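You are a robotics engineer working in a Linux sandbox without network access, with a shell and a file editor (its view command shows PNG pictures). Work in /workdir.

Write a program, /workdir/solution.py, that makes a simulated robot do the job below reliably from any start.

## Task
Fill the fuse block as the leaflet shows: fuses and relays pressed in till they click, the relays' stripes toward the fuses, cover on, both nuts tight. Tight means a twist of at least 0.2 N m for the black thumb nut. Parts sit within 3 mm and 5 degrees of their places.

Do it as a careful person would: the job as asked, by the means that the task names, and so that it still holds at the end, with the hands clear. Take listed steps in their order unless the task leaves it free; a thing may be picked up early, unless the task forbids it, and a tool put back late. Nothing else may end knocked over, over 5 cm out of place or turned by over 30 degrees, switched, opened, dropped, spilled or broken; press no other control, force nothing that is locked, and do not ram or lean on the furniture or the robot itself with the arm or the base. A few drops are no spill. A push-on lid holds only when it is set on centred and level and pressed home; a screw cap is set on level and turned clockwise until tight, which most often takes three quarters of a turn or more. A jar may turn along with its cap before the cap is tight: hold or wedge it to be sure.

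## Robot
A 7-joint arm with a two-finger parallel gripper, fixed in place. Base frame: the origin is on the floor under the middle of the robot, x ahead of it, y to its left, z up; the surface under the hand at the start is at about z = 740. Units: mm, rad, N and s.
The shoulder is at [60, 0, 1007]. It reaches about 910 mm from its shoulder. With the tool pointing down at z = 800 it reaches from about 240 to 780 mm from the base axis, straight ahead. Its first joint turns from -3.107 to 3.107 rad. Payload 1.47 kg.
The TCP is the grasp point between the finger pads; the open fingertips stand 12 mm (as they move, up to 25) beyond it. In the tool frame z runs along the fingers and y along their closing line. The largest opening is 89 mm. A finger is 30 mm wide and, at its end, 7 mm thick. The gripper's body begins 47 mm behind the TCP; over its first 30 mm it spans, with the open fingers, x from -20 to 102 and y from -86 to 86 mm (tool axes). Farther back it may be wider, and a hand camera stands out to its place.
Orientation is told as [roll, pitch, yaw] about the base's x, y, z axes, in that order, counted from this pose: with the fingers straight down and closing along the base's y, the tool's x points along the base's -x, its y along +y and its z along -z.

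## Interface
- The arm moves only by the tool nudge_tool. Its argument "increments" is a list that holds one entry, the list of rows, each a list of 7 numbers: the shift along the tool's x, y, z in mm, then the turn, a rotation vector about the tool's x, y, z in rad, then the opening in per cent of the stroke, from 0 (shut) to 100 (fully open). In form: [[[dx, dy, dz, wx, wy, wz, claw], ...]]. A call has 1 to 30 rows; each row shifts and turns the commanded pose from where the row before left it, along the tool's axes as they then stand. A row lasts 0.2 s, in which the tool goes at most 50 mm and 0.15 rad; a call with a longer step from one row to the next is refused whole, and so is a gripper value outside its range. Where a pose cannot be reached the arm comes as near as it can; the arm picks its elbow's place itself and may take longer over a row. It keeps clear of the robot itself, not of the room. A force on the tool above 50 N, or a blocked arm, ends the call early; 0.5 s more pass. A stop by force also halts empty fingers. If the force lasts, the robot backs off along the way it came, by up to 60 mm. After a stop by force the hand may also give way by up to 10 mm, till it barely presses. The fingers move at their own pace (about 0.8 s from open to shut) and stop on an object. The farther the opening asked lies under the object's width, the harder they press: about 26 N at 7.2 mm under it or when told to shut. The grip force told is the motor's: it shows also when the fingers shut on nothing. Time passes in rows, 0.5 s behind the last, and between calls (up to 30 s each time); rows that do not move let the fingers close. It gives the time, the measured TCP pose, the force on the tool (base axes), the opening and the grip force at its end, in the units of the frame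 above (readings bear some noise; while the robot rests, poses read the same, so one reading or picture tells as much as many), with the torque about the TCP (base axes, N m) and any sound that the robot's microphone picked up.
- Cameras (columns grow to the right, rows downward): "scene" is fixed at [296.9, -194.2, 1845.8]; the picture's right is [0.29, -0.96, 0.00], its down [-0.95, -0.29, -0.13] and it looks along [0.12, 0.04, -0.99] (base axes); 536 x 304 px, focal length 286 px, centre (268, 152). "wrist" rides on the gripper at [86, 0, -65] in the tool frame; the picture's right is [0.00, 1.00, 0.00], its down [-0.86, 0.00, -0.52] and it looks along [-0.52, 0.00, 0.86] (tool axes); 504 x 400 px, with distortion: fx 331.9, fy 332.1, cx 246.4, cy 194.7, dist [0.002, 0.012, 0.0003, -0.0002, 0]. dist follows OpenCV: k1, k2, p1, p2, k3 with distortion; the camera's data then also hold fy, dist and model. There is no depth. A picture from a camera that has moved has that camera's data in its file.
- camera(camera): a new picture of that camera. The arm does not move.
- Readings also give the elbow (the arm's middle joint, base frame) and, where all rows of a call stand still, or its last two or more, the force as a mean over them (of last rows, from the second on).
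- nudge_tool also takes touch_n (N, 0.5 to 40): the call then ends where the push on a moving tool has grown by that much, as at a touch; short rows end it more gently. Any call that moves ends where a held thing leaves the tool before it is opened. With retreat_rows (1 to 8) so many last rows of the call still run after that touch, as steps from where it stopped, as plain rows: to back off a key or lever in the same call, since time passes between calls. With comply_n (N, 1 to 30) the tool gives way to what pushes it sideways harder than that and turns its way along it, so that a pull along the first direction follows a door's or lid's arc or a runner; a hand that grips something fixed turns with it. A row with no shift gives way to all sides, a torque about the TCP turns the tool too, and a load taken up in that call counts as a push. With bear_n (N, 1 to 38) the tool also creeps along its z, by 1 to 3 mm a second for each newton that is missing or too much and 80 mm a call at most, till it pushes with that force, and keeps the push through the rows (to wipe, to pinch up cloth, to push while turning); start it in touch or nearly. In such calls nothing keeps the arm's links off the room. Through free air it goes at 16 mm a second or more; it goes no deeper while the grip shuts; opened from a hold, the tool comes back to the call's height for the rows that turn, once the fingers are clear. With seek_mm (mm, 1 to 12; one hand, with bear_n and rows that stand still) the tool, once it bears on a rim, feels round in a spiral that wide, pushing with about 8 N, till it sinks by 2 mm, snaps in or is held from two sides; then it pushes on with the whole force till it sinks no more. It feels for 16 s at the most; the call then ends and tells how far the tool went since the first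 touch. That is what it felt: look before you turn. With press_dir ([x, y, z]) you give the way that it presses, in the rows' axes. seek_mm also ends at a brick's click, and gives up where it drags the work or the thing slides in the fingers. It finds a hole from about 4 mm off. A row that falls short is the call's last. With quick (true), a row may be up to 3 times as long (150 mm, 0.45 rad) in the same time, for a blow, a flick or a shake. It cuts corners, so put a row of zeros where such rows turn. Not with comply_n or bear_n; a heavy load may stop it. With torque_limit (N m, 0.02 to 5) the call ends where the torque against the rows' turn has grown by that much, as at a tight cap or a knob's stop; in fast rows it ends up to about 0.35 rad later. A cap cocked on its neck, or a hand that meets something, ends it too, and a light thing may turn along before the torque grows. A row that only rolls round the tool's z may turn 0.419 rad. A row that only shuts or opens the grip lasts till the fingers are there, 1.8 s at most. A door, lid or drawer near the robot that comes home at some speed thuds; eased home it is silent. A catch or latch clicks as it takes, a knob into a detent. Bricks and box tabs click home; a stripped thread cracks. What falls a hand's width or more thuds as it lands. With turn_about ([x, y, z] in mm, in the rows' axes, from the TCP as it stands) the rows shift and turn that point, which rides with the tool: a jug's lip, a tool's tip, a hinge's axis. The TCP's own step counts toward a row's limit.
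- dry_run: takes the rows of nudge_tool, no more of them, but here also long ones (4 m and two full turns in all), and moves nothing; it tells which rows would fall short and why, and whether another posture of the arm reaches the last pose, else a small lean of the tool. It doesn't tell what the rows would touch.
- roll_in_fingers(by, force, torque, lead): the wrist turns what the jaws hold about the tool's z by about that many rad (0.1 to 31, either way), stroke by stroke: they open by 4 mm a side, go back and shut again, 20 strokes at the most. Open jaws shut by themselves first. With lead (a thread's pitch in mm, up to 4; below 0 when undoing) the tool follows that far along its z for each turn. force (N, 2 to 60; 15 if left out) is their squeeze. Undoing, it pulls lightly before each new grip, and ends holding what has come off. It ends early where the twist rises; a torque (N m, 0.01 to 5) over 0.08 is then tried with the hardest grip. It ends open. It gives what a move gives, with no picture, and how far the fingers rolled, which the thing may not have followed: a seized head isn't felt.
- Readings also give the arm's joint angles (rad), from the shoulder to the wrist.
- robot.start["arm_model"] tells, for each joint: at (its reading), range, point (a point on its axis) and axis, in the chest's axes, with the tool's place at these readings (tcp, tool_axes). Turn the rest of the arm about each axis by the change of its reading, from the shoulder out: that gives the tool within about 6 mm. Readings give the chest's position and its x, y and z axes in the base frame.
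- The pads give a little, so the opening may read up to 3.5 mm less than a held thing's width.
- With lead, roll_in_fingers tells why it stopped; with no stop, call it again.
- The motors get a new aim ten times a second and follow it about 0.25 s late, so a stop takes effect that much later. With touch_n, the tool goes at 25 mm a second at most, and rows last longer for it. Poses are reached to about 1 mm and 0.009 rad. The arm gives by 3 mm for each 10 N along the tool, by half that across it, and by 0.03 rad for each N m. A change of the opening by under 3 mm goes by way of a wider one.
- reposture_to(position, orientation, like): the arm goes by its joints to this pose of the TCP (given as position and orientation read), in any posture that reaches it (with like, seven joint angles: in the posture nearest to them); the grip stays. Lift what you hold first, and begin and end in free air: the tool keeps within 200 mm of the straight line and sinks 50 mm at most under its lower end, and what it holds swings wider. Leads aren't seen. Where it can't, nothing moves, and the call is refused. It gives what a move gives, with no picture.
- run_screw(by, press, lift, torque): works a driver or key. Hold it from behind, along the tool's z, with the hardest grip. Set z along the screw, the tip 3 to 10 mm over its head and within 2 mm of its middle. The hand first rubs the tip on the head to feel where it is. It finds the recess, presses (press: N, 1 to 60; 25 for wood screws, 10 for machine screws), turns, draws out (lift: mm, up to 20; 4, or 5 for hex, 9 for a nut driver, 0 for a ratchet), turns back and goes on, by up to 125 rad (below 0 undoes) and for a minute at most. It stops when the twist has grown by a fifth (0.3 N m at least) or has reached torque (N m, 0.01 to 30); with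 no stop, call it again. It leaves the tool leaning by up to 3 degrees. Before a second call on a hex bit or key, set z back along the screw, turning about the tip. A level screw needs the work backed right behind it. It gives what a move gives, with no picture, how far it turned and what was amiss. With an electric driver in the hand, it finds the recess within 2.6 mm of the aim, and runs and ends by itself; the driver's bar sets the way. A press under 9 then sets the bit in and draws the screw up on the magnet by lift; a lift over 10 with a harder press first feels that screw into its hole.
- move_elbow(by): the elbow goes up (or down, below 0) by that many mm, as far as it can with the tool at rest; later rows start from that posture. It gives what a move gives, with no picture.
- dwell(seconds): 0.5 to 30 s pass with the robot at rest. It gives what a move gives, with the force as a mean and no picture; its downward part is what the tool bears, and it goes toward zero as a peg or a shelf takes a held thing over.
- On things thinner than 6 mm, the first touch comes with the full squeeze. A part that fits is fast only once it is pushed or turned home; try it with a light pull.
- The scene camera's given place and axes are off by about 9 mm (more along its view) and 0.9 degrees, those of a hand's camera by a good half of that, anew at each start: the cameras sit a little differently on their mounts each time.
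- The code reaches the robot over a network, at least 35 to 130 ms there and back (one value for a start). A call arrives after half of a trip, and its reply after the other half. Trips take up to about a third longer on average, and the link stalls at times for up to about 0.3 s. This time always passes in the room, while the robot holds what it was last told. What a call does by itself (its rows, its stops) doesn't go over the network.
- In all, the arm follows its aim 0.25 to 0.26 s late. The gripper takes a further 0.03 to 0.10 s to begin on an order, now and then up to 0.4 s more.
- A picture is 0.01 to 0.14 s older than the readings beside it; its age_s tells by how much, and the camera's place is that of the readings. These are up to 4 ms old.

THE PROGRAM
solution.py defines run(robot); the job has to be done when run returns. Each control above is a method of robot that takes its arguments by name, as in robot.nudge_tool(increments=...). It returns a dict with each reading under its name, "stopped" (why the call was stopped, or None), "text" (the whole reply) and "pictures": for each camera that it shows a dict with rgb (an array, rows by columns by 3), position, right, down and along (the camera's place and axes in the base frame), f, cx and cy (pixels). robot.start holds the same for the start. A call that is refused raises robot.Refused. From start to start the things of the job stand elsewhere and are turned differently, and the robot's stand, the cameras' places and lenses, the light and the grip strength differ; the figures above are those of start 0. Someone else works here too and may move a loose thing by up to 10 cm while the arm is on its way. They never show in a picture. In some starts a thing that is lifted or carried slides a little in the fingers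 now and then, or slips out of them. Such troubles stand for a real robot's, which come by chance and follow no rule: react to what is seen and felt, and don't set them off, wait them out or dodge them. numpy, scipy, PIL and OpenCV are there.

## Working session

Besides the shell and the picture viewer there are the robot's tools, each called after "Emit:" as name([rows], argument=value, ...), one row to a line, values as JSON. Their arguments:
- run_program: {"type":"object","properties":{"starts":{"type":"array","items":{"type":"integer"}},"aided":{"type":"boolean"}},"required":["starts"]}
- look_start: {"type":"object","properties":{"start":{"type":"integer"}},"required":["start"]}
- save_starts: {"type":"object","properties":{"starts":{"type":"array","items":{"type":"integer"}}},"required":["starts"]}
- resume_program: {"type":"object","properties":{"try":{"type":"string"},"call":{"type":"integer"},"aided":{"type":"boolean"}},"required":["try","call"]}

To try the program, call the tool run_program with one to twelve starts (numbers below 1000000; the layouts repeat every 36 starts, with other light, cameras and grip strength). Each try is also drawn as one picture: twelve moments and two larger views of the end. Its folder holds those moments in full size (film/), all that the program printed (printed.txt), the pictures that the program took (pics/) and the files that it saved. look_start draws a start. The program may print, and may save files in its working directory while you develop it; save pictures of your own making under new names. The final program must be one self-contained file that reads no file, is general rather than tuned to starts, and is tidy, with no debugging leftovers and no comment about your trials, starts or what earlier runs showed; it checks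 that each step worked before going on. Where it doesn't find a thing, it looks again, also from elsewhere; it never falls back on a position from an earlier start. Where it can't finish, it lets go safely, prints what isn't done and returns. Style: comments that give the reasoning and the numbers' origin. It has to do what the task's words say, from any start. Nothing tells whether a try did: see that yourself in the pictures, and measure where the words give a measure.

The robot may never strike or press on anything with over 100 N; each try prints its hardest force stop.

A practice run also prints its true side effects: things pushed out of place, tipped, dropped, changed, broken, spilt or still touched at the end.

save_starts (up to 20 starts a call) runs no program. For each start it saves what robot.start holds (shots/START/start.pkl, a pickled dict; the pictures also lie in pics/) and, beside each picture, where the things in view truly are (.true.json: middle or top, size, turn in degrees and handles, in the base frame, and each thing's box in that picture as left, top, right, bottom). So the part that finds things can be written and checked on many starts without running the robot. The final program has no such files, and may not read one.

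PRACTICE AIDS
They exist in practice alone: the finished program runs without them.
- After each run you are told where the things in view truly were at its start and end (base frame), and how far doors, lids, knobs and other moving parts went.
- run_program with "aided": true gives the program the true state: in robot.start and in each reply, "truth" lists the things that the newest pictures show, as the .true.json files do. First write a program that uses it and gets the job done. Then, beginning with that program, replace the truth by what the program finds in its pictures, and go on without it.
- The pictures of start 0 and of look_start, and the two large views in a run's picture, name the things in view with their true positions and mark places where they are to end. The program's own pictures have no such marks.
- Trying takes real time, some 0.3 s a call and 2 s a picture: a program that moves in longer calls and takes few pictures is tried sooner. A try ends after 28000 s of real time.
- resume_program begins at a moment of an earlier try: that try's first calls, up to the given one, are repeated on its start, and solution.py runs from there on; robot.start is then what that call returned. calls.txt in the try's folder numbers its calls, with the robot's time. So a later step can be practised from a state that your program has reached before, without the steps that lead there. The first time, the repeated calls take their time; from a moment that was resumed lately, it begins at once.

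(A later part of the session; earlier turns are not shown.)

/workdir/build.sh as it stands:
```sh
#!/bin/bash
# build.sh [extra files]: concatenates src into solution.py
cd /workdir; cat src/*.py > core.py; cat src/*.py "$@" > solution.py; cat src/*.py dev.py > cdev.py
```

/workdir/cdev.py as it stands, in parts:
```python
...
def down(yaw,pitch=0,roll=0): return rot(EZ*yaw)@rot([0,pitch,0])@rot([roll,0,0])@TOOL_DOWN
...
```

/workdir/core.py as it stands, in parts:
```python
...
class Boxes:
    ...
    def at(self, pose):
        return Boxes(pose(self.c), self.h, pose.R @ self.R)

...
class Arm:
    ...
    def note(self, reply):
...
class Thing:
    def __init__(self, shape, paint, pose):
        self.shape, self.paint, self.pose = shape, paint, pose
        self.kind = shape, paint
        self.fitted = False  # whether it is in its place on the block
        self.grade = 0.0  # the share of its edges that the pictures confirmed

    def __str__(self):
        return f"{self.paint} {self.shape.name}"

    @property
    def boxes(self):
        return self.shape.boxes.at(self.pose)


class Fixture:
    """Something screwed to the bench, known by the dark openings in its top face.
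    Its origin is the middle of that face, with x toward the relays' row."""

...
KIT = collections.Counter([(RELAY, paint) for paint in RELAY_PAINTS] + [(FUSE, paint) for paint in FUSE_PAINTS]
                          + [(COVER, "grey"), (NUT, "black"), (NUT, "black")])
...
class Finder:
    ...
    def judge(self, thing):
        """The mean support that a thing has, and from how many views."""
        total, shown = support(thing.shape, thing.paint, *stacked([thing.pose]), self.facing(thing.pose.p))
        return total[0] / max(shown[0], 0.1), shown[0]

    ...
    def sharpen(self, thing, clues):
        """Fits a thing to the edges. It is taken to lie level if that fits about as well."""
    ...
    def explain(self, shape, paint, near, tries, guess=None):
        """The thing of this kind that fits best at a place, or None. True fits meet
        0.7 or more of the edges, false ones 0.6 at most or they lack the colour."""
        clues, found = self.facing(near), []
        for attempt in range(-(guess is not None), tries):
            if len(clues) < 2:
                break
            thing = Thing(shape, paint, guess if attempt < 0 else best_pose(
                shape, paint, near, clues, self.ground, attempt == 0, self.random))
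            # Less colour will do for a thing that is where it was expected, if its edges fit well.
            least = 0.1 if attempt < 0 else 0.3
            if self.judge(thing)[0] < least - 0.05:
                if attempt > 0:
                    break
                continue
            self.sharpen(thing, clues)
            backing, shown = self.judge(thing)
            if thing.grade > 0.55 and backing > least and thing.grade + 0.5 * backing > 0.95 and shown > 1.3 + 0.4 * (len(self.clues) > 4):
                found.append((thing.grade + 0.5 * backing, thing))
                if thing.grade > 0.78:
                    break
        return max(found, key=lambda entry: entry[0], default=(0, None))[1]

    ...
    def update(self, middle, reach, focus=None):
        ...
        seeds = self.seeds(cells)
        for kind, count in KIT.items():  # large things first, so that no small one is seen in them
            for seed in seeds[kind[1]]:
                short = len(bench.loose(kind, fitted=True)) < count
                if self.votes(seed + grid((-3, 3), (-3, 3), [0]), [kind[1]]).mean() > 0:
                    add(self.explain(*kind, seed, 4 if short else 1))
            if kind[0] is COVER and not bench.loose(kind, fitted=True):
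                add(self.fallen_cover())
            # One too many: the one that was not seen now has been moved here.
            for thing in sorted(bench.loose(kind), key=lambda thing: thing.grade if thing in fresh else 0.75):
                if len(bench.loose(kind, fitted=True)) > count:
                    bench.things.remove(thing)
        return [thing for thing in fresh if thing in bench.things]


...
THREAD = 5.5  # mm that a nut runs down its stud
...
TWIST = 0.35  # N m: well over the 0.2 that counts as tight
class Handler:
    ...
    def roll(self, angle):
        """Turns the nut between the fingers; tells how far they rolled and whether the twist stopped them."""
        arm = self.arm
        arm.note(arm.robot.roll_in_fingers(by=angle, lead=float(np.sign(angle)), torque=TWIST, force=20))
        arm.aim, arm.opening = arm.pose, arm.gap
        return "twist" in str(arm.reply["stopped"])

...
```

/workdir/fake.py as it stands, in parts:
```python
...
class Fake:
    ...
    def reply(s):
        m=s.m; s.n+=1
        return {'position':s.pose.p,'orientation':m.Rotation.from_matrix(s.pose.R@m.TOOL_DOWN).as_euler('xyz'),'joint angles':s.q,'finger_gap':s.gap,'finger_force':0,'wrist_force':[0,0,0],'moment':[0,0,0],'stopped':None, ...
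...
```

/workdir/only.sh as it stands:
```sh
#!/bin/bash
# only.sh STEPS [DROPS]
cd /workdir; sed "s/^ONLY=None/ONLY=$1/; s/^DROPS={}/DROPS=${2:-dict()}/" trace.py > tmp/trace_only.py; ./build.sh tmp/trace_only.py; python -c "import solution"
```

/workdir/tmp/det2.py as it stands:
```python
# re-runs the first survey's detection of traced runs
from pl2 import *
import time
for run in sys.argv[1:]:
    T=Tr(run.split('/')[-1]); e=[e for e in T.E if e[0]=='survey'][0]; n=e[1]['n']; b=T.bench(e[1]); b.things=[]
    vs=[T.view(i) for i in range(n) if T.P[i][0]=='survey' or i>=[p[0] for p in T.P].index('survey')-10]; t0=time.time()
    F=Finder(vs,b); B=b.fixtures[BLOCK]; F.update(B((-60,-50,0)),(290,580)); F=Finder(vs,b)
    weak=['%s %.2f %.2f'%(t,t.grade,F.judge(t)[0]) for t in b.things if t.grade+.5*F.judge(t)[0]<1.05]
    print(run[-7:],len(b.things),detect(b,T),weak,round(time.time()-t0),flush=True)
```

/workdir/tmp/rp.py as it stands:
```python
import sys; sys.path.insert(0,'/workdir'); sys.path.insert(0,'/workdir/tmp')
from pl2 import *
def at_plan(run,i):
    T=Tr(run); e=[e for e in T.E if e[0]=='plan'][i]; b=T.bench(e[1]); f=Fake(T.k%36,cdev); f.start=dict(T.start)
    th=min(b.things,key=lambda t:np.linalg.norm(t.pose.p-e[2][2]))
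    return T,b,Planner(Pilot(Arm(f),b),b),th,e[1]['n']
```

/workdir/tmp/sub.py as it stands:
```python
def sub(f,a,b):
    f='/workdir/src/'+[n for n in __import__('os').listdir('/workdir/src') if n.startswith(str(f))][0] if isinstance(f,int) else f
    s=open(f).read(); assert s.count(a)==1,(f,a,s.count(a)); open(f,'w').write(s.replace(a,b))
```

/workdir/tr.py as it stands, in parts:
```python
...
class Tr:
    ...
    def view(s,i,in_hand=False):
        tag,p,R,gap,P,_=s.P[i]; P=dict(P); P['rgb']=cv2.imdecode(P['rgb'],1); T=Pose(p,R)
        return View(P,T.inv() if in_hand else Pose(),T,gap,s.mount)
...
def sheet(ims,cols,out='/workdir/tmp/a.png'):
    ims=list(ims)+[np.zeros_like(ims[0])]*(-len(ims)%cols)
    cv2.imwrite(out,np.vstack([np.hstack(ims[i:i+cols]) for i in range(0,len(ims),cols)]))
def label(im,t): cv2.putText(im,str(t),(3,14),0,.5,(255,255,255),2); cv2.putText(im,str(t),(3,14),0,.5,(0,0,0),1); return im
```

```bash
cd /workdir && cat > tmp/e1.py <<'E'
from sub import sub
sub(54,'''            self.sharpen(thing, clues)
            backing, shown = self.judge(thing)
''','''            self.sharpen(thing, clues)
            # White in the shade passes for black in glare: of the paints that the shape comes in, the best one counts.
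            thing.paint = max((rival for of, rival in KIT if of is shape),
                              key=lambda rival: self.judge(Thing(shape, rival, thing.pose)))
            backing, shown = self.judge(thing)
''')
sub(54,'''            # One too many: the one that was not seen now has been moved here.
''','''        for kind, count in KIT.items():  # one too many: the one that was not seen now has been moved here
''')
sub(30,'''        self.kind = shape, paint
''','')
sub(30,'''    @property
    def boxes(self):
        return self.shape.boxes.at(self.pose)
''','''    @property
    def kind(self):
        return self.shape, self.paint

    @property
    def boxes(self):
        return self.shape.boxes.at(self.pose)
''')
E
cd tmp && python e1.py && cd .. && ./only.sh None && cd tmp && python det2.py ../runs/032_start72; cd ..; grep -B14 -A16 "SLID \[  0.   -0.1 -14.1" runs/032_start80/trace.txt | cut -c1-170;  grep -B14 -A14 "TROUBLE" runs/032_start65/trace.txt | cut -c1-170
```

```text
start72 15 [] ['black nut 0.84 0.32'] 10
 813  measure #106+2 orange fuse [ 521.6 -329.1  768.4] d [ 0.5 -0.7 -0.2] zax 1.00 g0.93 
 813  plan place w9 0>0 A261 c0.3 [544.1 -60.4 784.7]
 819     touch3 [ 0.4  0.4 -0.5] free  
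 820   pick #109 hover 0.39/1.00 e [ 0.4  0.4 -0.4] gap 8.9 true-held [-1.1 -0.5  0.1] tilt 0
 824   hold #110  true-held [-0.3 -1.   0. ] tilt 0
 830     touch4 [ 0.1 -1.2 10.4]   
 832     seek [1.  0.1 4.6]    it sank and bears again, or is held from t
 834     touch3 [0.  0.  4.8]   
 836     touch17 [0.5 0.1 3.1]  snap 
 837 == fuse F5 t=1014
 840  measure #111+2 blue fuse [ 721.2 -387.3  744.9] d [-0.  -0.1  0. ] zax 0.00 g0.83 
 842  plan table w29 -12>-12 A123 c0.8 [ 373.  -332.3  744.9]
 848     touch3 [ 0.1  0.5 -1.1]   
 850   pick #114 hover 1.21/1.00 e [ 0.2  0.6 -0. ] gap 29.4 true-held [ 1.2  1.4 -1. ] tilt 90
 854   hold #115 SLID [  0.   -0.1 -14.1] true-held [ 0.3 -0.6 17.6] tilt 94
 856     touch5 [ 0.5 -0.8 17.7]   
 856   TROUBLE something is in the hand's way
 856   recover gap 29.4 [ 374.2 -334.1  772. ]
 860     touch5 [ 0.2  0.2 17.6]   
 860   TROUBLE something is in the hand's way
 861     touch3 [-0.2 -0.3 17.6]   
 866  measure #116+2 blue fuse [ 723.8 -390.   744.9] d [ 2.7 -2.4 -3.6] zax 0.00 g0.79 
 868  plan table w34 rough -25>-25 A17 c2.9 [ 373.  -332.3  744.9]
 874     touch3 [ 0.6 -0.2 -1.3]   
 875   pick #118 hover 1.04/1.00 e [ 0.5 -0.4 -0.3] gap 33.9
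 883     touch2 [0.7 0.3 0.1]   
 889  measure #119+2 blue fuse [ 374.1 -331.7  744.9] d [1.1 0.6 0. ] zax -0.00 g0.70 
 890  plan slot w29 52>-38 A58 c1.7 [ 521.  -328.4  770.1]
 897     touch3 [-0.4  0.4 -1.5]   
 899   pick #122 hover 1.01/1.00 e [ 0.1  0.6 -1. ] gap 29.4 true-held [-0.1 -1.  -1.3] tilt 90
 907   hold #123 SLID [0.  0.  1.7] true-held [-1.5 -0.1 -0.1] tilt 2
 944  plan table w34 rough 0>0 A36 c1.6 [358.3 320.5 744.9]
 949     touch3 [ 1.2 -0.8 -1.2]   
 950   pick #135 hover 0.75/1.00 e [ 0.2 -1.2 -0. ] gap 34.0
 955     touch2 [-0.5  0.1  0. ]   
 961  measure #136+2 orange fuse [359.5 318.4 745.9] d [ 1.2 -2.2  1. ] zax 0.26 g0.72 
 961  plan slot w29 30>-45 A89 c1.6 [ 570.  -251.5  770.1]
 965     touch3 [ 0.   0.1 -1.2]   
 967   pick #139 hover 1.19/1.00 e [ 0.1  0.3 -0.2] gap 29.3 true-held [ 2.2  0.  -0.1] tilt 90
 973   hold #140  true-held [-0.5  0.   0.4] tilt 15
 975     touch2 [-0.   0.3  9.6]   
 978     touch2 [0.2 1.8 9.4]   
 982     touch2 [ 0.3 -1.6  9.3]   
 984     touch2 [0.6 2.4 9.5]   
 987     touch2 [ 0.1 -3.7  9.4]   
 987   TROUBLE the fuse does not go into the holder
 987   recover gap 29.3 [ 569.4 -276.   796.7]
 994     touch2 [ 0.4  0.9 -0.2]   
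1001  measure #141+2 orange fuse [361.2 318.6 744.9] d [ 1.7  0.2 -1. ] zax 0.00 g0.74 
1001  plan slot w29 52>-38 A58 c1.8 [ 570.  -275.5  770.1]
1008     touch3 [-0.   0.5 -1.4]   
1010   pick #144 hover 1.10/1.00 e [-0.3  1.  -0.3] gap 29.2 true-held [ 0.8 -0.1  1.6] tilt 90
1019   hold #145  true-held [-0.8 -1.   1.4] tilt 0
1026     touch2 [-0.4  0.8  0.7] free  
1034  measure #146+2 orange fuse [ 570.1 -275.6  769.1] d [ 0.  -0.1  0.5] zax 1.00 g0.89 
1035  plan place w9 0>0 A261 c0.3 [593.2  28.5 784.7]
1041     touch3 [0.2 0.3 0.2] free  
1043   pick #149 hover 0.36/1.00 e [0.3 0.3 0.3] gap 9.1 true-held [ 0.4 -1.2  0.7] tilt 2
1048   hold #150  true-held [ 0.4 -1.3  0.9] tilt 1
1050     touch4 [0.4 0.2 8.1]   
```

```bash
cd /workdir && grep -B8 -A8 "TROUBLE" runs/032_start79/trace.txt | cut -c1-170; grep -B6 -A8 "CUT" runs/032_start76/trace.txt | cut -c1-170; cat > tmp/d80.py <<'E'
from rp import *
T=Tr('032_start80')
ims=[label(T.view(i).rgb[...,::-1].copy(),i) for i in (113,114,115,116)]
sheet(ims,2)
E
cd tmp; python d80.py
```

```text
 437     touch3 [ 0.  -0.2  5.7]   
 438     touch27 [ 0.2 -0.8  2.3]  snap 
 439 == fuse F1 t=429
 444  measure #55+2 green fuse [ 424.4 -666.4  745.2] d [ 0.2 -0.   0. ] zax -0.00 g0.82 
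 447  plan table w34 rough -38>-38 A13 c3.4 [ 317.2 -406.   745.2]
 452     touch3 [ 0.4  0.6 -1.7] free  
 452   pick #57 hover 1.00/1.00 e [ 0.3  0.7 -1.2] gap 33.9
 454     CUT n: row 4 (row 4: the arm is stretched; short by 2.0 mm and 0.052 rad)
 454   TROUBLE the arm was held up on its way
 454   recover gap 33.9 [ 407.  -628.   844.4]
 457     touch2 [ 0.2 -0.1  0.1]   
 463  measure #58+2 green fuse [ 424.  -666.1  745.2] d [-0.3  0.3  0. ] zax 0.00 g0.83 
 466  plan table w34 rough 38>38 A13 c3.6 [ 317.2 -406.   745.2]
 471     touch3 [ 0.8 -0.2 -1.7] free  
 472   pick #60 hover 1.30/1.00 e [ 0.4 -0.1 -1.2] gap 33.9
 479     touch2 [0.4 0.  0.2]   
 488  measure #61+2 green fuse [ 318.6 -403.8  745.2] d [1.4 2.3 0. ] zax 0.00 g0.86 
1079     touch4 [-0.7  0.6  6.2]   
1087     seek [-0.4  0.8  5.8]    it sank and bears again, or is held from t
1109     roll 12.008 None [-0.9  0.9  3.4] 
1135     roll 12.008 None [-2.   0.1  1.9] 
1165     roll 12.008 None [-0.9  1.   1. ] 
1211     roll 9.46 None [-4.   2.1  1. ] 
1211     CUT n: row 1 (row 1: joint 7 at its end (1 is at the shoulder); short by 1.0 mm and 0.122 rad)
1253     roll 9.512 the twist at the wrist rose to the torque asked for [-1.6  0.8  0.5] 
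1255     touch3 [-1.5 -0.2  0. ]   
1256 == the second nut t=1790
1261  measure #166+2 black nut [716.  122.3 750.5] d [ 0.1 -0.1  0. ] zax 1.00 g0.92 
1262  plan place w26 0>0 A286 c0.2 [ 620.8 -116.7  820.5]
1269     touch3 [ 0.8 -1.   0.7] free  
1271   pick #169 hover 0.77/1.00 e [ 0.5 -0.6  0.4] gap 25.5 true-held [ 0.3 -0.2 -0.6] tilt 0
1275   hold #170  true-held [-0.2 -0.5  0. ] tilt 0
```

View /workdir/tmp/a.png

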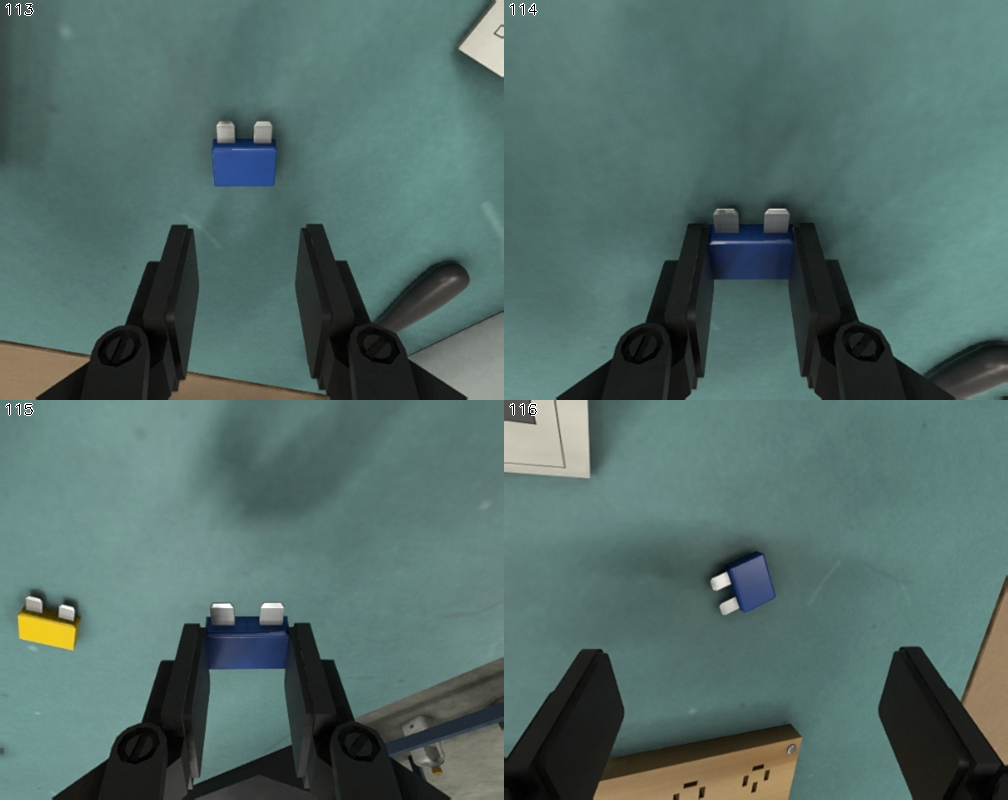

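```bash
cd /workdir && for k in 74 76 77 78 79 80 81 65 67 68 69; do echo "--- $k"; sed -n '/first nut/,$p' runs/032_start$k/trace.txt | grep -E "roll|touch3|==" | sed -E 's/^ *[0-9]+ +//; s/the twist at the wrist rose to the torque asked for/TW/; s/None//; s/ +/ /g; s/== the [a-z]+ nut t=[0-9]+/\n/' | tr '\n' '|' | sed 's/||/\n/g'; echo; done; ls runs/032_start80 runs/032_start80/film
```

```text
--- 74

touch3 [-0.2 -0.1 0.2] free |roll 12.008 [-0.2 -0.1 3.8] |roll 12.008 [-0.3 -0.8 2.1] |roll 12.008 [-0.2 0.4 -0.3] |roll 2.234 TW [ 0.1 -0.6 1. ] |touch3 [-0.8 0.1 0.2] 
|touch3 [-0.6 -1.6 -1.6] free |roll 12.008 [-0.1 -0.9 4.4] |roll 12.008 [ 1. -0.3 2.2] |roll 12.008 [0.1 0.5 0.5] |roll 1.92 TW [ 0.3 -0.2 -0.3] |touch3 [-0.1 -0. 0.3] |
--- 76

touch3 [0.5 1. 0.3] free |roll 12.008 [-0.9 0.9 3.4] |roll 12.008 [-2. 0.1 1.9] |roll 12.008 [-0.9 1. 1. ] |roll 9.46 [-4. 2.1 1. ] |roll 9.512 TW [-1.6 0.8 0.5] |touch3 [-1.5 -0.2 0. ] 
|touch3 [ 0.8 -1. 0.7] free |roll 12.008 [-2.3 0.6 3.7] |roll 12.008 [-1.6 0.8 1.9] |roll 12.008 [-2.1 0.5 -0.9] |roll 7.069 TW [-1.5 0.7 -3. ] |touch3 [-1. 0.8 0.1] |
--- 77

touch3 [-0.4 0.1 -0.2] free |roll 12.008 [1.2 1.3 4.9] |roll 12.008 [0.4 0.9 3.1] |roll 12.008 [0.8 1.4 0.8] |roll 1.536 TW [1. 1.2 1.1] |touch3 [-0.1 -0.2 0.2] 
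|touch3 [ 0.2 -0.6 0.1] free |roll 12.008 [0.6 0.7 2.5] |roll 12.008 [ 0.6 0.6 -0.6] |roll 12.008 [0.3 0.7 0.2] |roll 10.804 [ 0.4 0.8 -3.2] |roll 0.017 TW [0.1 0.9 0.2] |touch3 [ 0.1 -0.1 0.1] |
--- 78

touch3 [-0.2 -0.7 0.2] free |roll 12.008 [ 1.6 -0.9 3.7] |roll 12.008 [ 0.6 -0.8 2.3] |roll 12.008 [ 0.5 -0.7 0.2] |roll 1.85 TW [ 1.2 -0.6 -0.2] |touch3 [-1. 0.5 -0.1] 
|touch3 [ 0.2 -0.6 -0.6] free |roll 12.008 [ 0.6 -0.6 2.4] |roll 12.008 [ 0.3 -0.7 1.6] |roll 12.008 [ 0.4 -0.7 -1.3] |roll 1.902 TW [ 0.5 -0.5 0.8] |touch3 [ 0.6 0.4 -0.1] |
--- 79

touch3 [0.7 0.5 0.8] free |roll 12.008 [-0.6 -1.2 1.6] |roll 12.008 [-1.3 -0.6 2.5] |roll 12.008 [-1.8 -0.3 -0.6] |roll 4.067 TW [-1.9 -1.3 -0.2] |touch3 [-0.2 -0.2 -0.1] 
|touch3 [ 0.1 -0.2 -0.1] free |roll 12.008 [-0.8 -0.5 3.8] |roll 12.008 [-1. -0.9 0.9] |roll 12.008 [ 0. -0.6 -2.4] |roll 10.28 TW [-0.6 -1. -2.5] |touch3 [ 0.4 0.2 -0.2] |
--- 80

touch3 [ 0.4 0.3 -0.4] free |roll 12.008 [-1.8 -0.3 1.4] |roll 12.008 [-1. 0.3 0.3] |roll 12.008 [-1.1 0.3 -1.6] |roll 6.754 it turns too hard, or the strokes slip, at about 0.34 N m [-1.6 0.7 -2.2] |roll 4.904 TW [-1.3 0.1 -2.3] |touch3 [-0.2 1.1 0.1] 
|touch3 [-0.1 0.2 -0.7] free |roll 12.008 [-1.5 0.5 1.2] |roll 12.008 [-1.9 0.1 0.2] |roll 12.008 [-1.5 0.3 -2.2] |roll 4.416 TW [-1.2 0. -2.7] |touch3 [-0.8 0.3 -0. ] |
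--- 81

touch3 [-1.2 0.7 1.1] free |roll 12.008 [1.2 1. 3.3] |roll 12.008 [0.4 0.5 1.5] |roll 12.008 [-0.1 0.6 -0.4] |roll 4.712 TW [0.4 0.5 0.1] |touch3 [ 0.2 0.8 -0.1] 
|touch3 [0.5 0.3 1.3] free |roll 12.008 [-2. 1.2 4.5] |roll 12.008 [-1.9 1.1 2.3] |roll 12.008 [-1.9 1.2 1.2] |roll 5.864 TW [-1.7 0.7 -0. ] |touch3 [ 0.9 0.1 -0.1] |
--- 65

touch3 [ 0.5 -0.3 -0.4] free |roll 12.008 [-1.5 1.5 3.9] |roll 12.008 [-0.8 2. 2.7] |roll 12.008 [-0.7 2. 0.2] |roll 1.85 TW [-1.4 2. 0.1] |touch3 [-0.2 0.3 -0.1] 
|touch3 [ 0.1 0.1 -0.4] free |roll 12.008 [-0.9 1.2 3.5] |roll 12.008 [0.5 1.4 2.1] |roll 12.008 [-0.1 1.6 -0.6] |roll 1.99 TW [-0.5 1.8 -1. ] |touch3 [-0.7 -0. 0.2] |
--- 67

touch3 [-0.8 -1.1 -0.8] free |roll 12.008 [ 1.7 -0.2 3.8] |roll 12.008 [1.4 0. 2.8] |roll 12.008 [ 1.6 0.1 -0.8] |roll 10.036 TW [ 1.6 0.1 -3.1] |touch3 [0.3 0.1 0.1] 
|touch3 [ 0.6 -0.5 -0.3] free |roll 12.008 [ 1.2 -1.1 2.2] |roll 12.008 [ 0.6 -1.2 0.8] |roll 12.008 [ 0.6 -0.5 -0.9] |roll 12.008 [ 0.2 -0.7 1.4] |roll 0.175 TW [ 0.4 -0.6 -0.9] |touch3 [-0.7 -0.4 -0.2] |
--- 68

touch3 [ 0.2 -0.4 -0.3] free |roll 12.008 [-1. -0.6 4.2] |roll 12.008 [-0.9 -0.7 2.5] |roll 12.008 [-1.1 -0.6 0.4] |roll 1.518 TW [-0.6 -0.9 0.6] |touch3 [-0.2 -0.2 -0. ] 
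|touch3 [ 0.5 -0.2 -0.5] free |roll 12.008 [-0.7 -0.8 4.1] |roll 12.008 [-0.8 -0.4 2.9] |roll 12.008 [-0.8 -0.5 -0.6] |roll 1.955 TW [-0.8 -0.6 -1.9] |touch3 [-0.4 -0. 0.1] |
--- 69

touch3 [-0. -0.1 -0.5] free |roll 12.008 [-0.6 0.7 3.3] |roll 12.008 [-0.8 0.7 0.6] |roll 12.008 [-0.5 0.8 -1.6] |roll 6.72 TW [ 0.2 -0.1 -2.5] |touch3 [0.2 0.6 0.2] 
|touch3 [0.5 0.2 0.3] free |roll 12.008 [-0.1 0.4 1.9] |roll 12.008 [-0.3 1.2 -0.3] |roll 12.008 [-0.2 1.1 -2.1] |roll 3.997 TW [-0.5 0.5 -1.6] |touch3 [-0.4 0.3 0.2] |
runs/032_start80:
calls.txt
film
film.png
pics
printed.txt
solution.py
start.pkl
trace.pkl
trace.txt

runs/032_start80/film:
00_0s.png
01_47s.png
02_96s.png
03_188s.png
04_296s.png
05_461s.png
06_738s.png
07_908s.png
08_1121s.png
09_1379s.png
10_1743s.png
11_2111s.png
```

View /workdir/runs/032_start80/film.png

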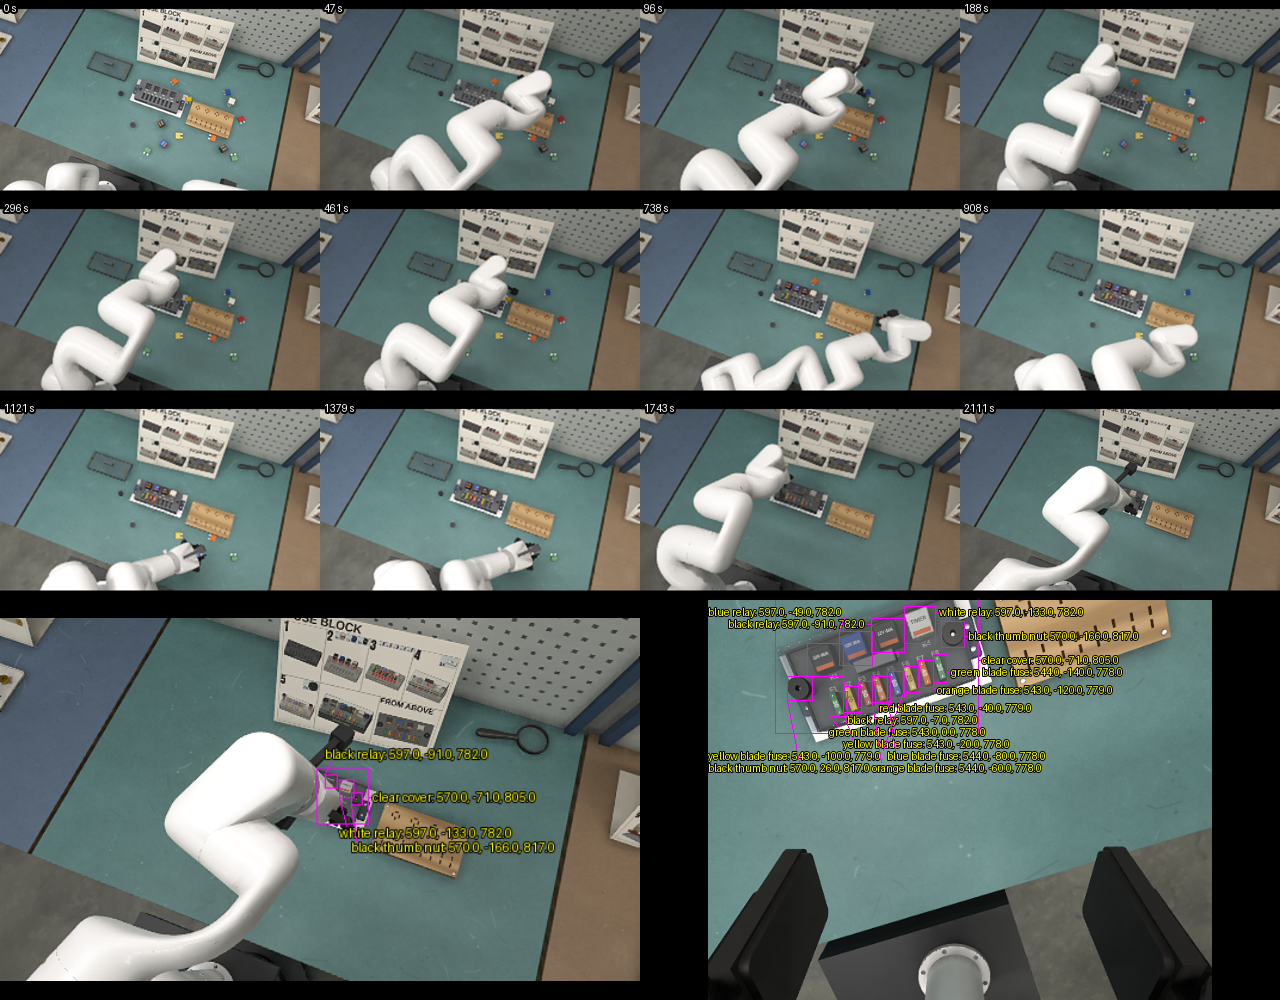

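```bash
cd /workdir && for r in 032_start74 030_start73 026_start56; do echo "-- $r"; sed -n '/the cover/,/first nut/p' runs/$r/trace.txt | cut -c1-150; done; grep -h "roll " runs/*/trace.txt | sed -E 's/.*roll [0-9.]+ //; s/\[.*//' | sort | uniq -c; grep -n -i "left the tool" -B4 runs/032_start74/calls.txt | cut -c1-220 | head -20; head -3 runs/032_start74/calls.txt
```

```text
-- 032_start74
1030 == the cover t=1403
1034  measure #143+2 grey cover [359.3 661.6 777.3] d [ 0. -0.  0.] zax 1.00 g0.87 
1035  plan table w14 -12>-12 A413 c0.5 [240.2 461.6 777.3]
1040     touch3 [ 0.1 -0.4 -0. ] free  
1042   pick #146 hover 0.58/1.00 e [ 0.1 -0.3 -0.1] gap 14.2 true-held [-0.1 -0.5 -0.3] tilt 0
1044   TROUBLE it slipped out of the fingers
1044   recover gap 0.3 [356.3 650.8 872.1]
1052  measure #147+2 grey cover [363.3 658.1 777.3] d [ 9.5  4.6 29. ] zax 1.00 g0.75 
1053  plan table w14 12>12 A413 c0.6 [240.2 461.6 777.3]
1058     touch3 [-0.   0.1  0.1] free  
1060   pick #150 hover 0.59/1.00 e [ 0.1  0.1 -0. ] gap 14.1 true-held [-0.2  1.3 -0.4] tilt 0
1062   TROUBLE it slipped out of the fingers
1062   recover gap 0.2 [360.  650.6 874.7]
1069  measure #151+2 grey cover [368.2 654.6 777.3] d [10.8  1.1 29. ] zax 1.00 g0.69 
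1069  plan table w14 -25>-25 A335 c0.6 [240.2 461.6 777.3]
1075     touch3 [ 1.9 -0.1 -0.6] free  
1077   pick #154 hover 0.43/1.00 e [ 1.9 -0.1 -0.6] gap 14.2 true-held [-0.2 -0.3 -0.4] tilt 0
1082   hold #155  true-held [ 1.5 -0.7 -1. ] tilt 0
1084     touch2 [ 0.4 -0.1 -0.1]   
1090  measure #156+2 grey cover [240.9 462.4 777.3] d [0.7 0.8 0. ] zax 1.00 g0.81 
1091  plan place w14 0>0 A464 c0.3 [523.  424.9 819.3]
1095     touch3 [-0.  -0.1  0.2] free  
1097   pick #159 hover 1.09/1.00 e [0.1 0.  0.2] gap 14.0 true-held [ 0.5  0.  -0.4] tilt 0
1101   hold #160  true-held [-0.8 -1.   7.5] tilt 0
1108     touch4 [-0.9 -0.7  5.6]   
1121     seek [0.3 0.9 4.9] free  
1123   hold #161  true-held [ 0.4 -0.6  4.7] tilt 1
1128     touch4 [ 0.4  0.3 11.7]   
1142     seek [-0.4  0.2  3.7] free  
1144   hold #162  true-held [ 0.8 -1.3  3.6] tilt 1
1148     touch4 [-0.2  0.8  8.4]   
1161     seek [-0.2  1.   2.7] free  
1163 == the first nut t=1601
-- 030_start73
 962 == the cover t=1546
 967  measure #165+2 grey cover [623.5 160.4 777.3] d [-0.2  0.2  0. ] zax 1.00 g0.79 
 967  plan place w14 0>0 A464 c0.3 [ 620.3 -169.3  819.3]
 972     touch3 [ 0.4 -0.9 -0.4] free  
 973   pick #168 hover 0.74/1.00 e [ 0.3 -0.9 -0.5] gap 14.1 true-held [ 0.1  0.2 -0.4] tilt 0
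 975   TROUBLE it slipped out of the fingers
 975   recover gap 0.0 [626.1 161.1 868.8]
 981  measure #169+2 grey cover [634.4 155.3 777.3] d [ 7.9 -6.3 29. ] zax 1.00 g0.72 
 981  plan place w14 0>0 A464 c0.4 [ 620.3 -169.3  819.3]
 986     touch3 [-0.2  0.2  0.8] free  
 987   pick #172 hover 0.29/1.00 e [-0.2  0.1  0.7] gap 14.1 true-held [ 0.5 -0.1 -0.3] tilt 0
 991   hold #173  true-held [ 0.2  0.5 -0.3] tilt 0
 995     touch4 [ 0.3 -1.2 -0.4]   
 997 == the first nut t=1604
-- 026_start56
 742 == the cover t=1329
 746  measure #145+2 grey cover [499.6 588.9 777.5] d [0.2 0.  0. ] zax 1.00 g0.86 
 747  plan table w14 -12>-12 A413 c0.4 [349.2 464.5 777.5]
 751     touch3 [ 0.3  0.6 -0.2] free  
 752   pick #148 hover 1.16/1.00 e [ 0.4  0.6 -0.1] gap 14.2 true-held [-0.5 -0.6 -0.1] tilt 0
 757   hold #149  true-held [ 1.3 -0.6 -0.8] tilt 0
 759     touch2 [0.4 1.3 0. ]   
 764  measure #150+2 grey cover [349.7 465.8 777.5] d [0.4 1.3 0. ] zax 1.00 g0.80 
 765  plan place w14 0>0 A435 c0.3 [571.  230.2 819.5]
 768     touch3 [-0.4  0.3 -0.6] free  
 770   pick #153 hover 0.84/1.00 e [-0.4  0.3 -0.5] gap 13.7 true-held [ 0.6 -0.4 -0.2] tilt 0
 771   TROUBLE it slipped out of the fingers
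 771   recover gap 0.0 [371.7 452.4 873.6]
 776  measure #154+2 grey cover [356.5 463.1 777.5] d [-15.3  10.7  29. ] zax 1.00 g0.80 
 777  plan place w14 0>0 A435 c0.3 [571.  230.2 819.5]
 780     touch3 [ 0.4 -0.7  0.5] free  
 782   pick #157 hover 1.14/1.00 e [ 0.4 -0.9 -0.3] gap 14.0 true-held [ 0.5 -0.2 -0.2] tilt 0
 785   hold #158  true-held [ 0.3  0.6 -0.4] tilt 0
 787     touch4 [0.1 0.7 9.2]   
 800     seek [-0.8 -0.4 -0.8] free  
 802 == the first nut t=1439
    144 None 
      1 it turns too hard, or the strokes slip, at about 0.32 N m 
      1 it turns too hard, or the strokes slip, at about 0.34 N m 
     46 the twist at the wrist rose to the torque asked for 
1 2.3 s reposture_to
2 4.4 s reposture_to
3 5.3 s nudge_tool
```

```bash
cd /workdir && cat > tmp/e1.py <<'E'
from sub import sub
sub(40,'''    Its edges are compared, since its shading changes as the hand turns."""''','''    Its edges are compared, since its shading changes as the hand turns. A slide toward the fingertips
    shows as a rise; only in a leaning hand can its weight take it a few rows down."""''')
sub(40,"for shift in range(-30, 31)}","for shift in range(-30, 10)}")
sub(54,"if angle < 0.12 + 0.1 * alone:","if angle < 0.12 + 0.25 * alone:")
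sub(75,'''TWIST = 0.35  # N m: well over the 0.2 that counts as tight
''','''# N m for each two turns of a nut: well over the 0.2 that counts as tight, and a little less if the pads slip first.
TWISTS = (0.35, 0.35, 0.35, 0.35, 0.35, 0.3, 0.3, 0.26, 0.26)
''')
sub(75,'''    def roll(self, angle):
        """Turns the nut between the fingers; tells how far they rolled and whether the twist stopped them."""
        arm = self.arm
        arm.note(arm.robot.roll_in_fingers(by=angle, lead=float(np.sign(angle)), torque=TWIST, force=20))
        arm.aim, arm.opening = arm.pose, arm.gap
        return "twist" in str(arm.reply["stopped"])

''','')
sub(75,'''        for turned in 12.0 * np.arange(1, 7):
            if self.roll(12.0):
                return
''','''        for count, twist in enumerate(TWISTS, 1):
            arm.note(arm.robot.roll_in_fingers(by=12.0, lead=1.0, torque=twist, force=20))
            arm.aim, arm.opening = arm.pose, arm.gap
            if "twist" in str(arm.reply["stopped"]):
                return
''')
sub(75,"min(turned / (2 * np.pi), THREAD)","min(2 * count, THREAD)")
E
cd tmp && python e1.py && cd .. && ./only.sh None
```

```text
(no output)
```

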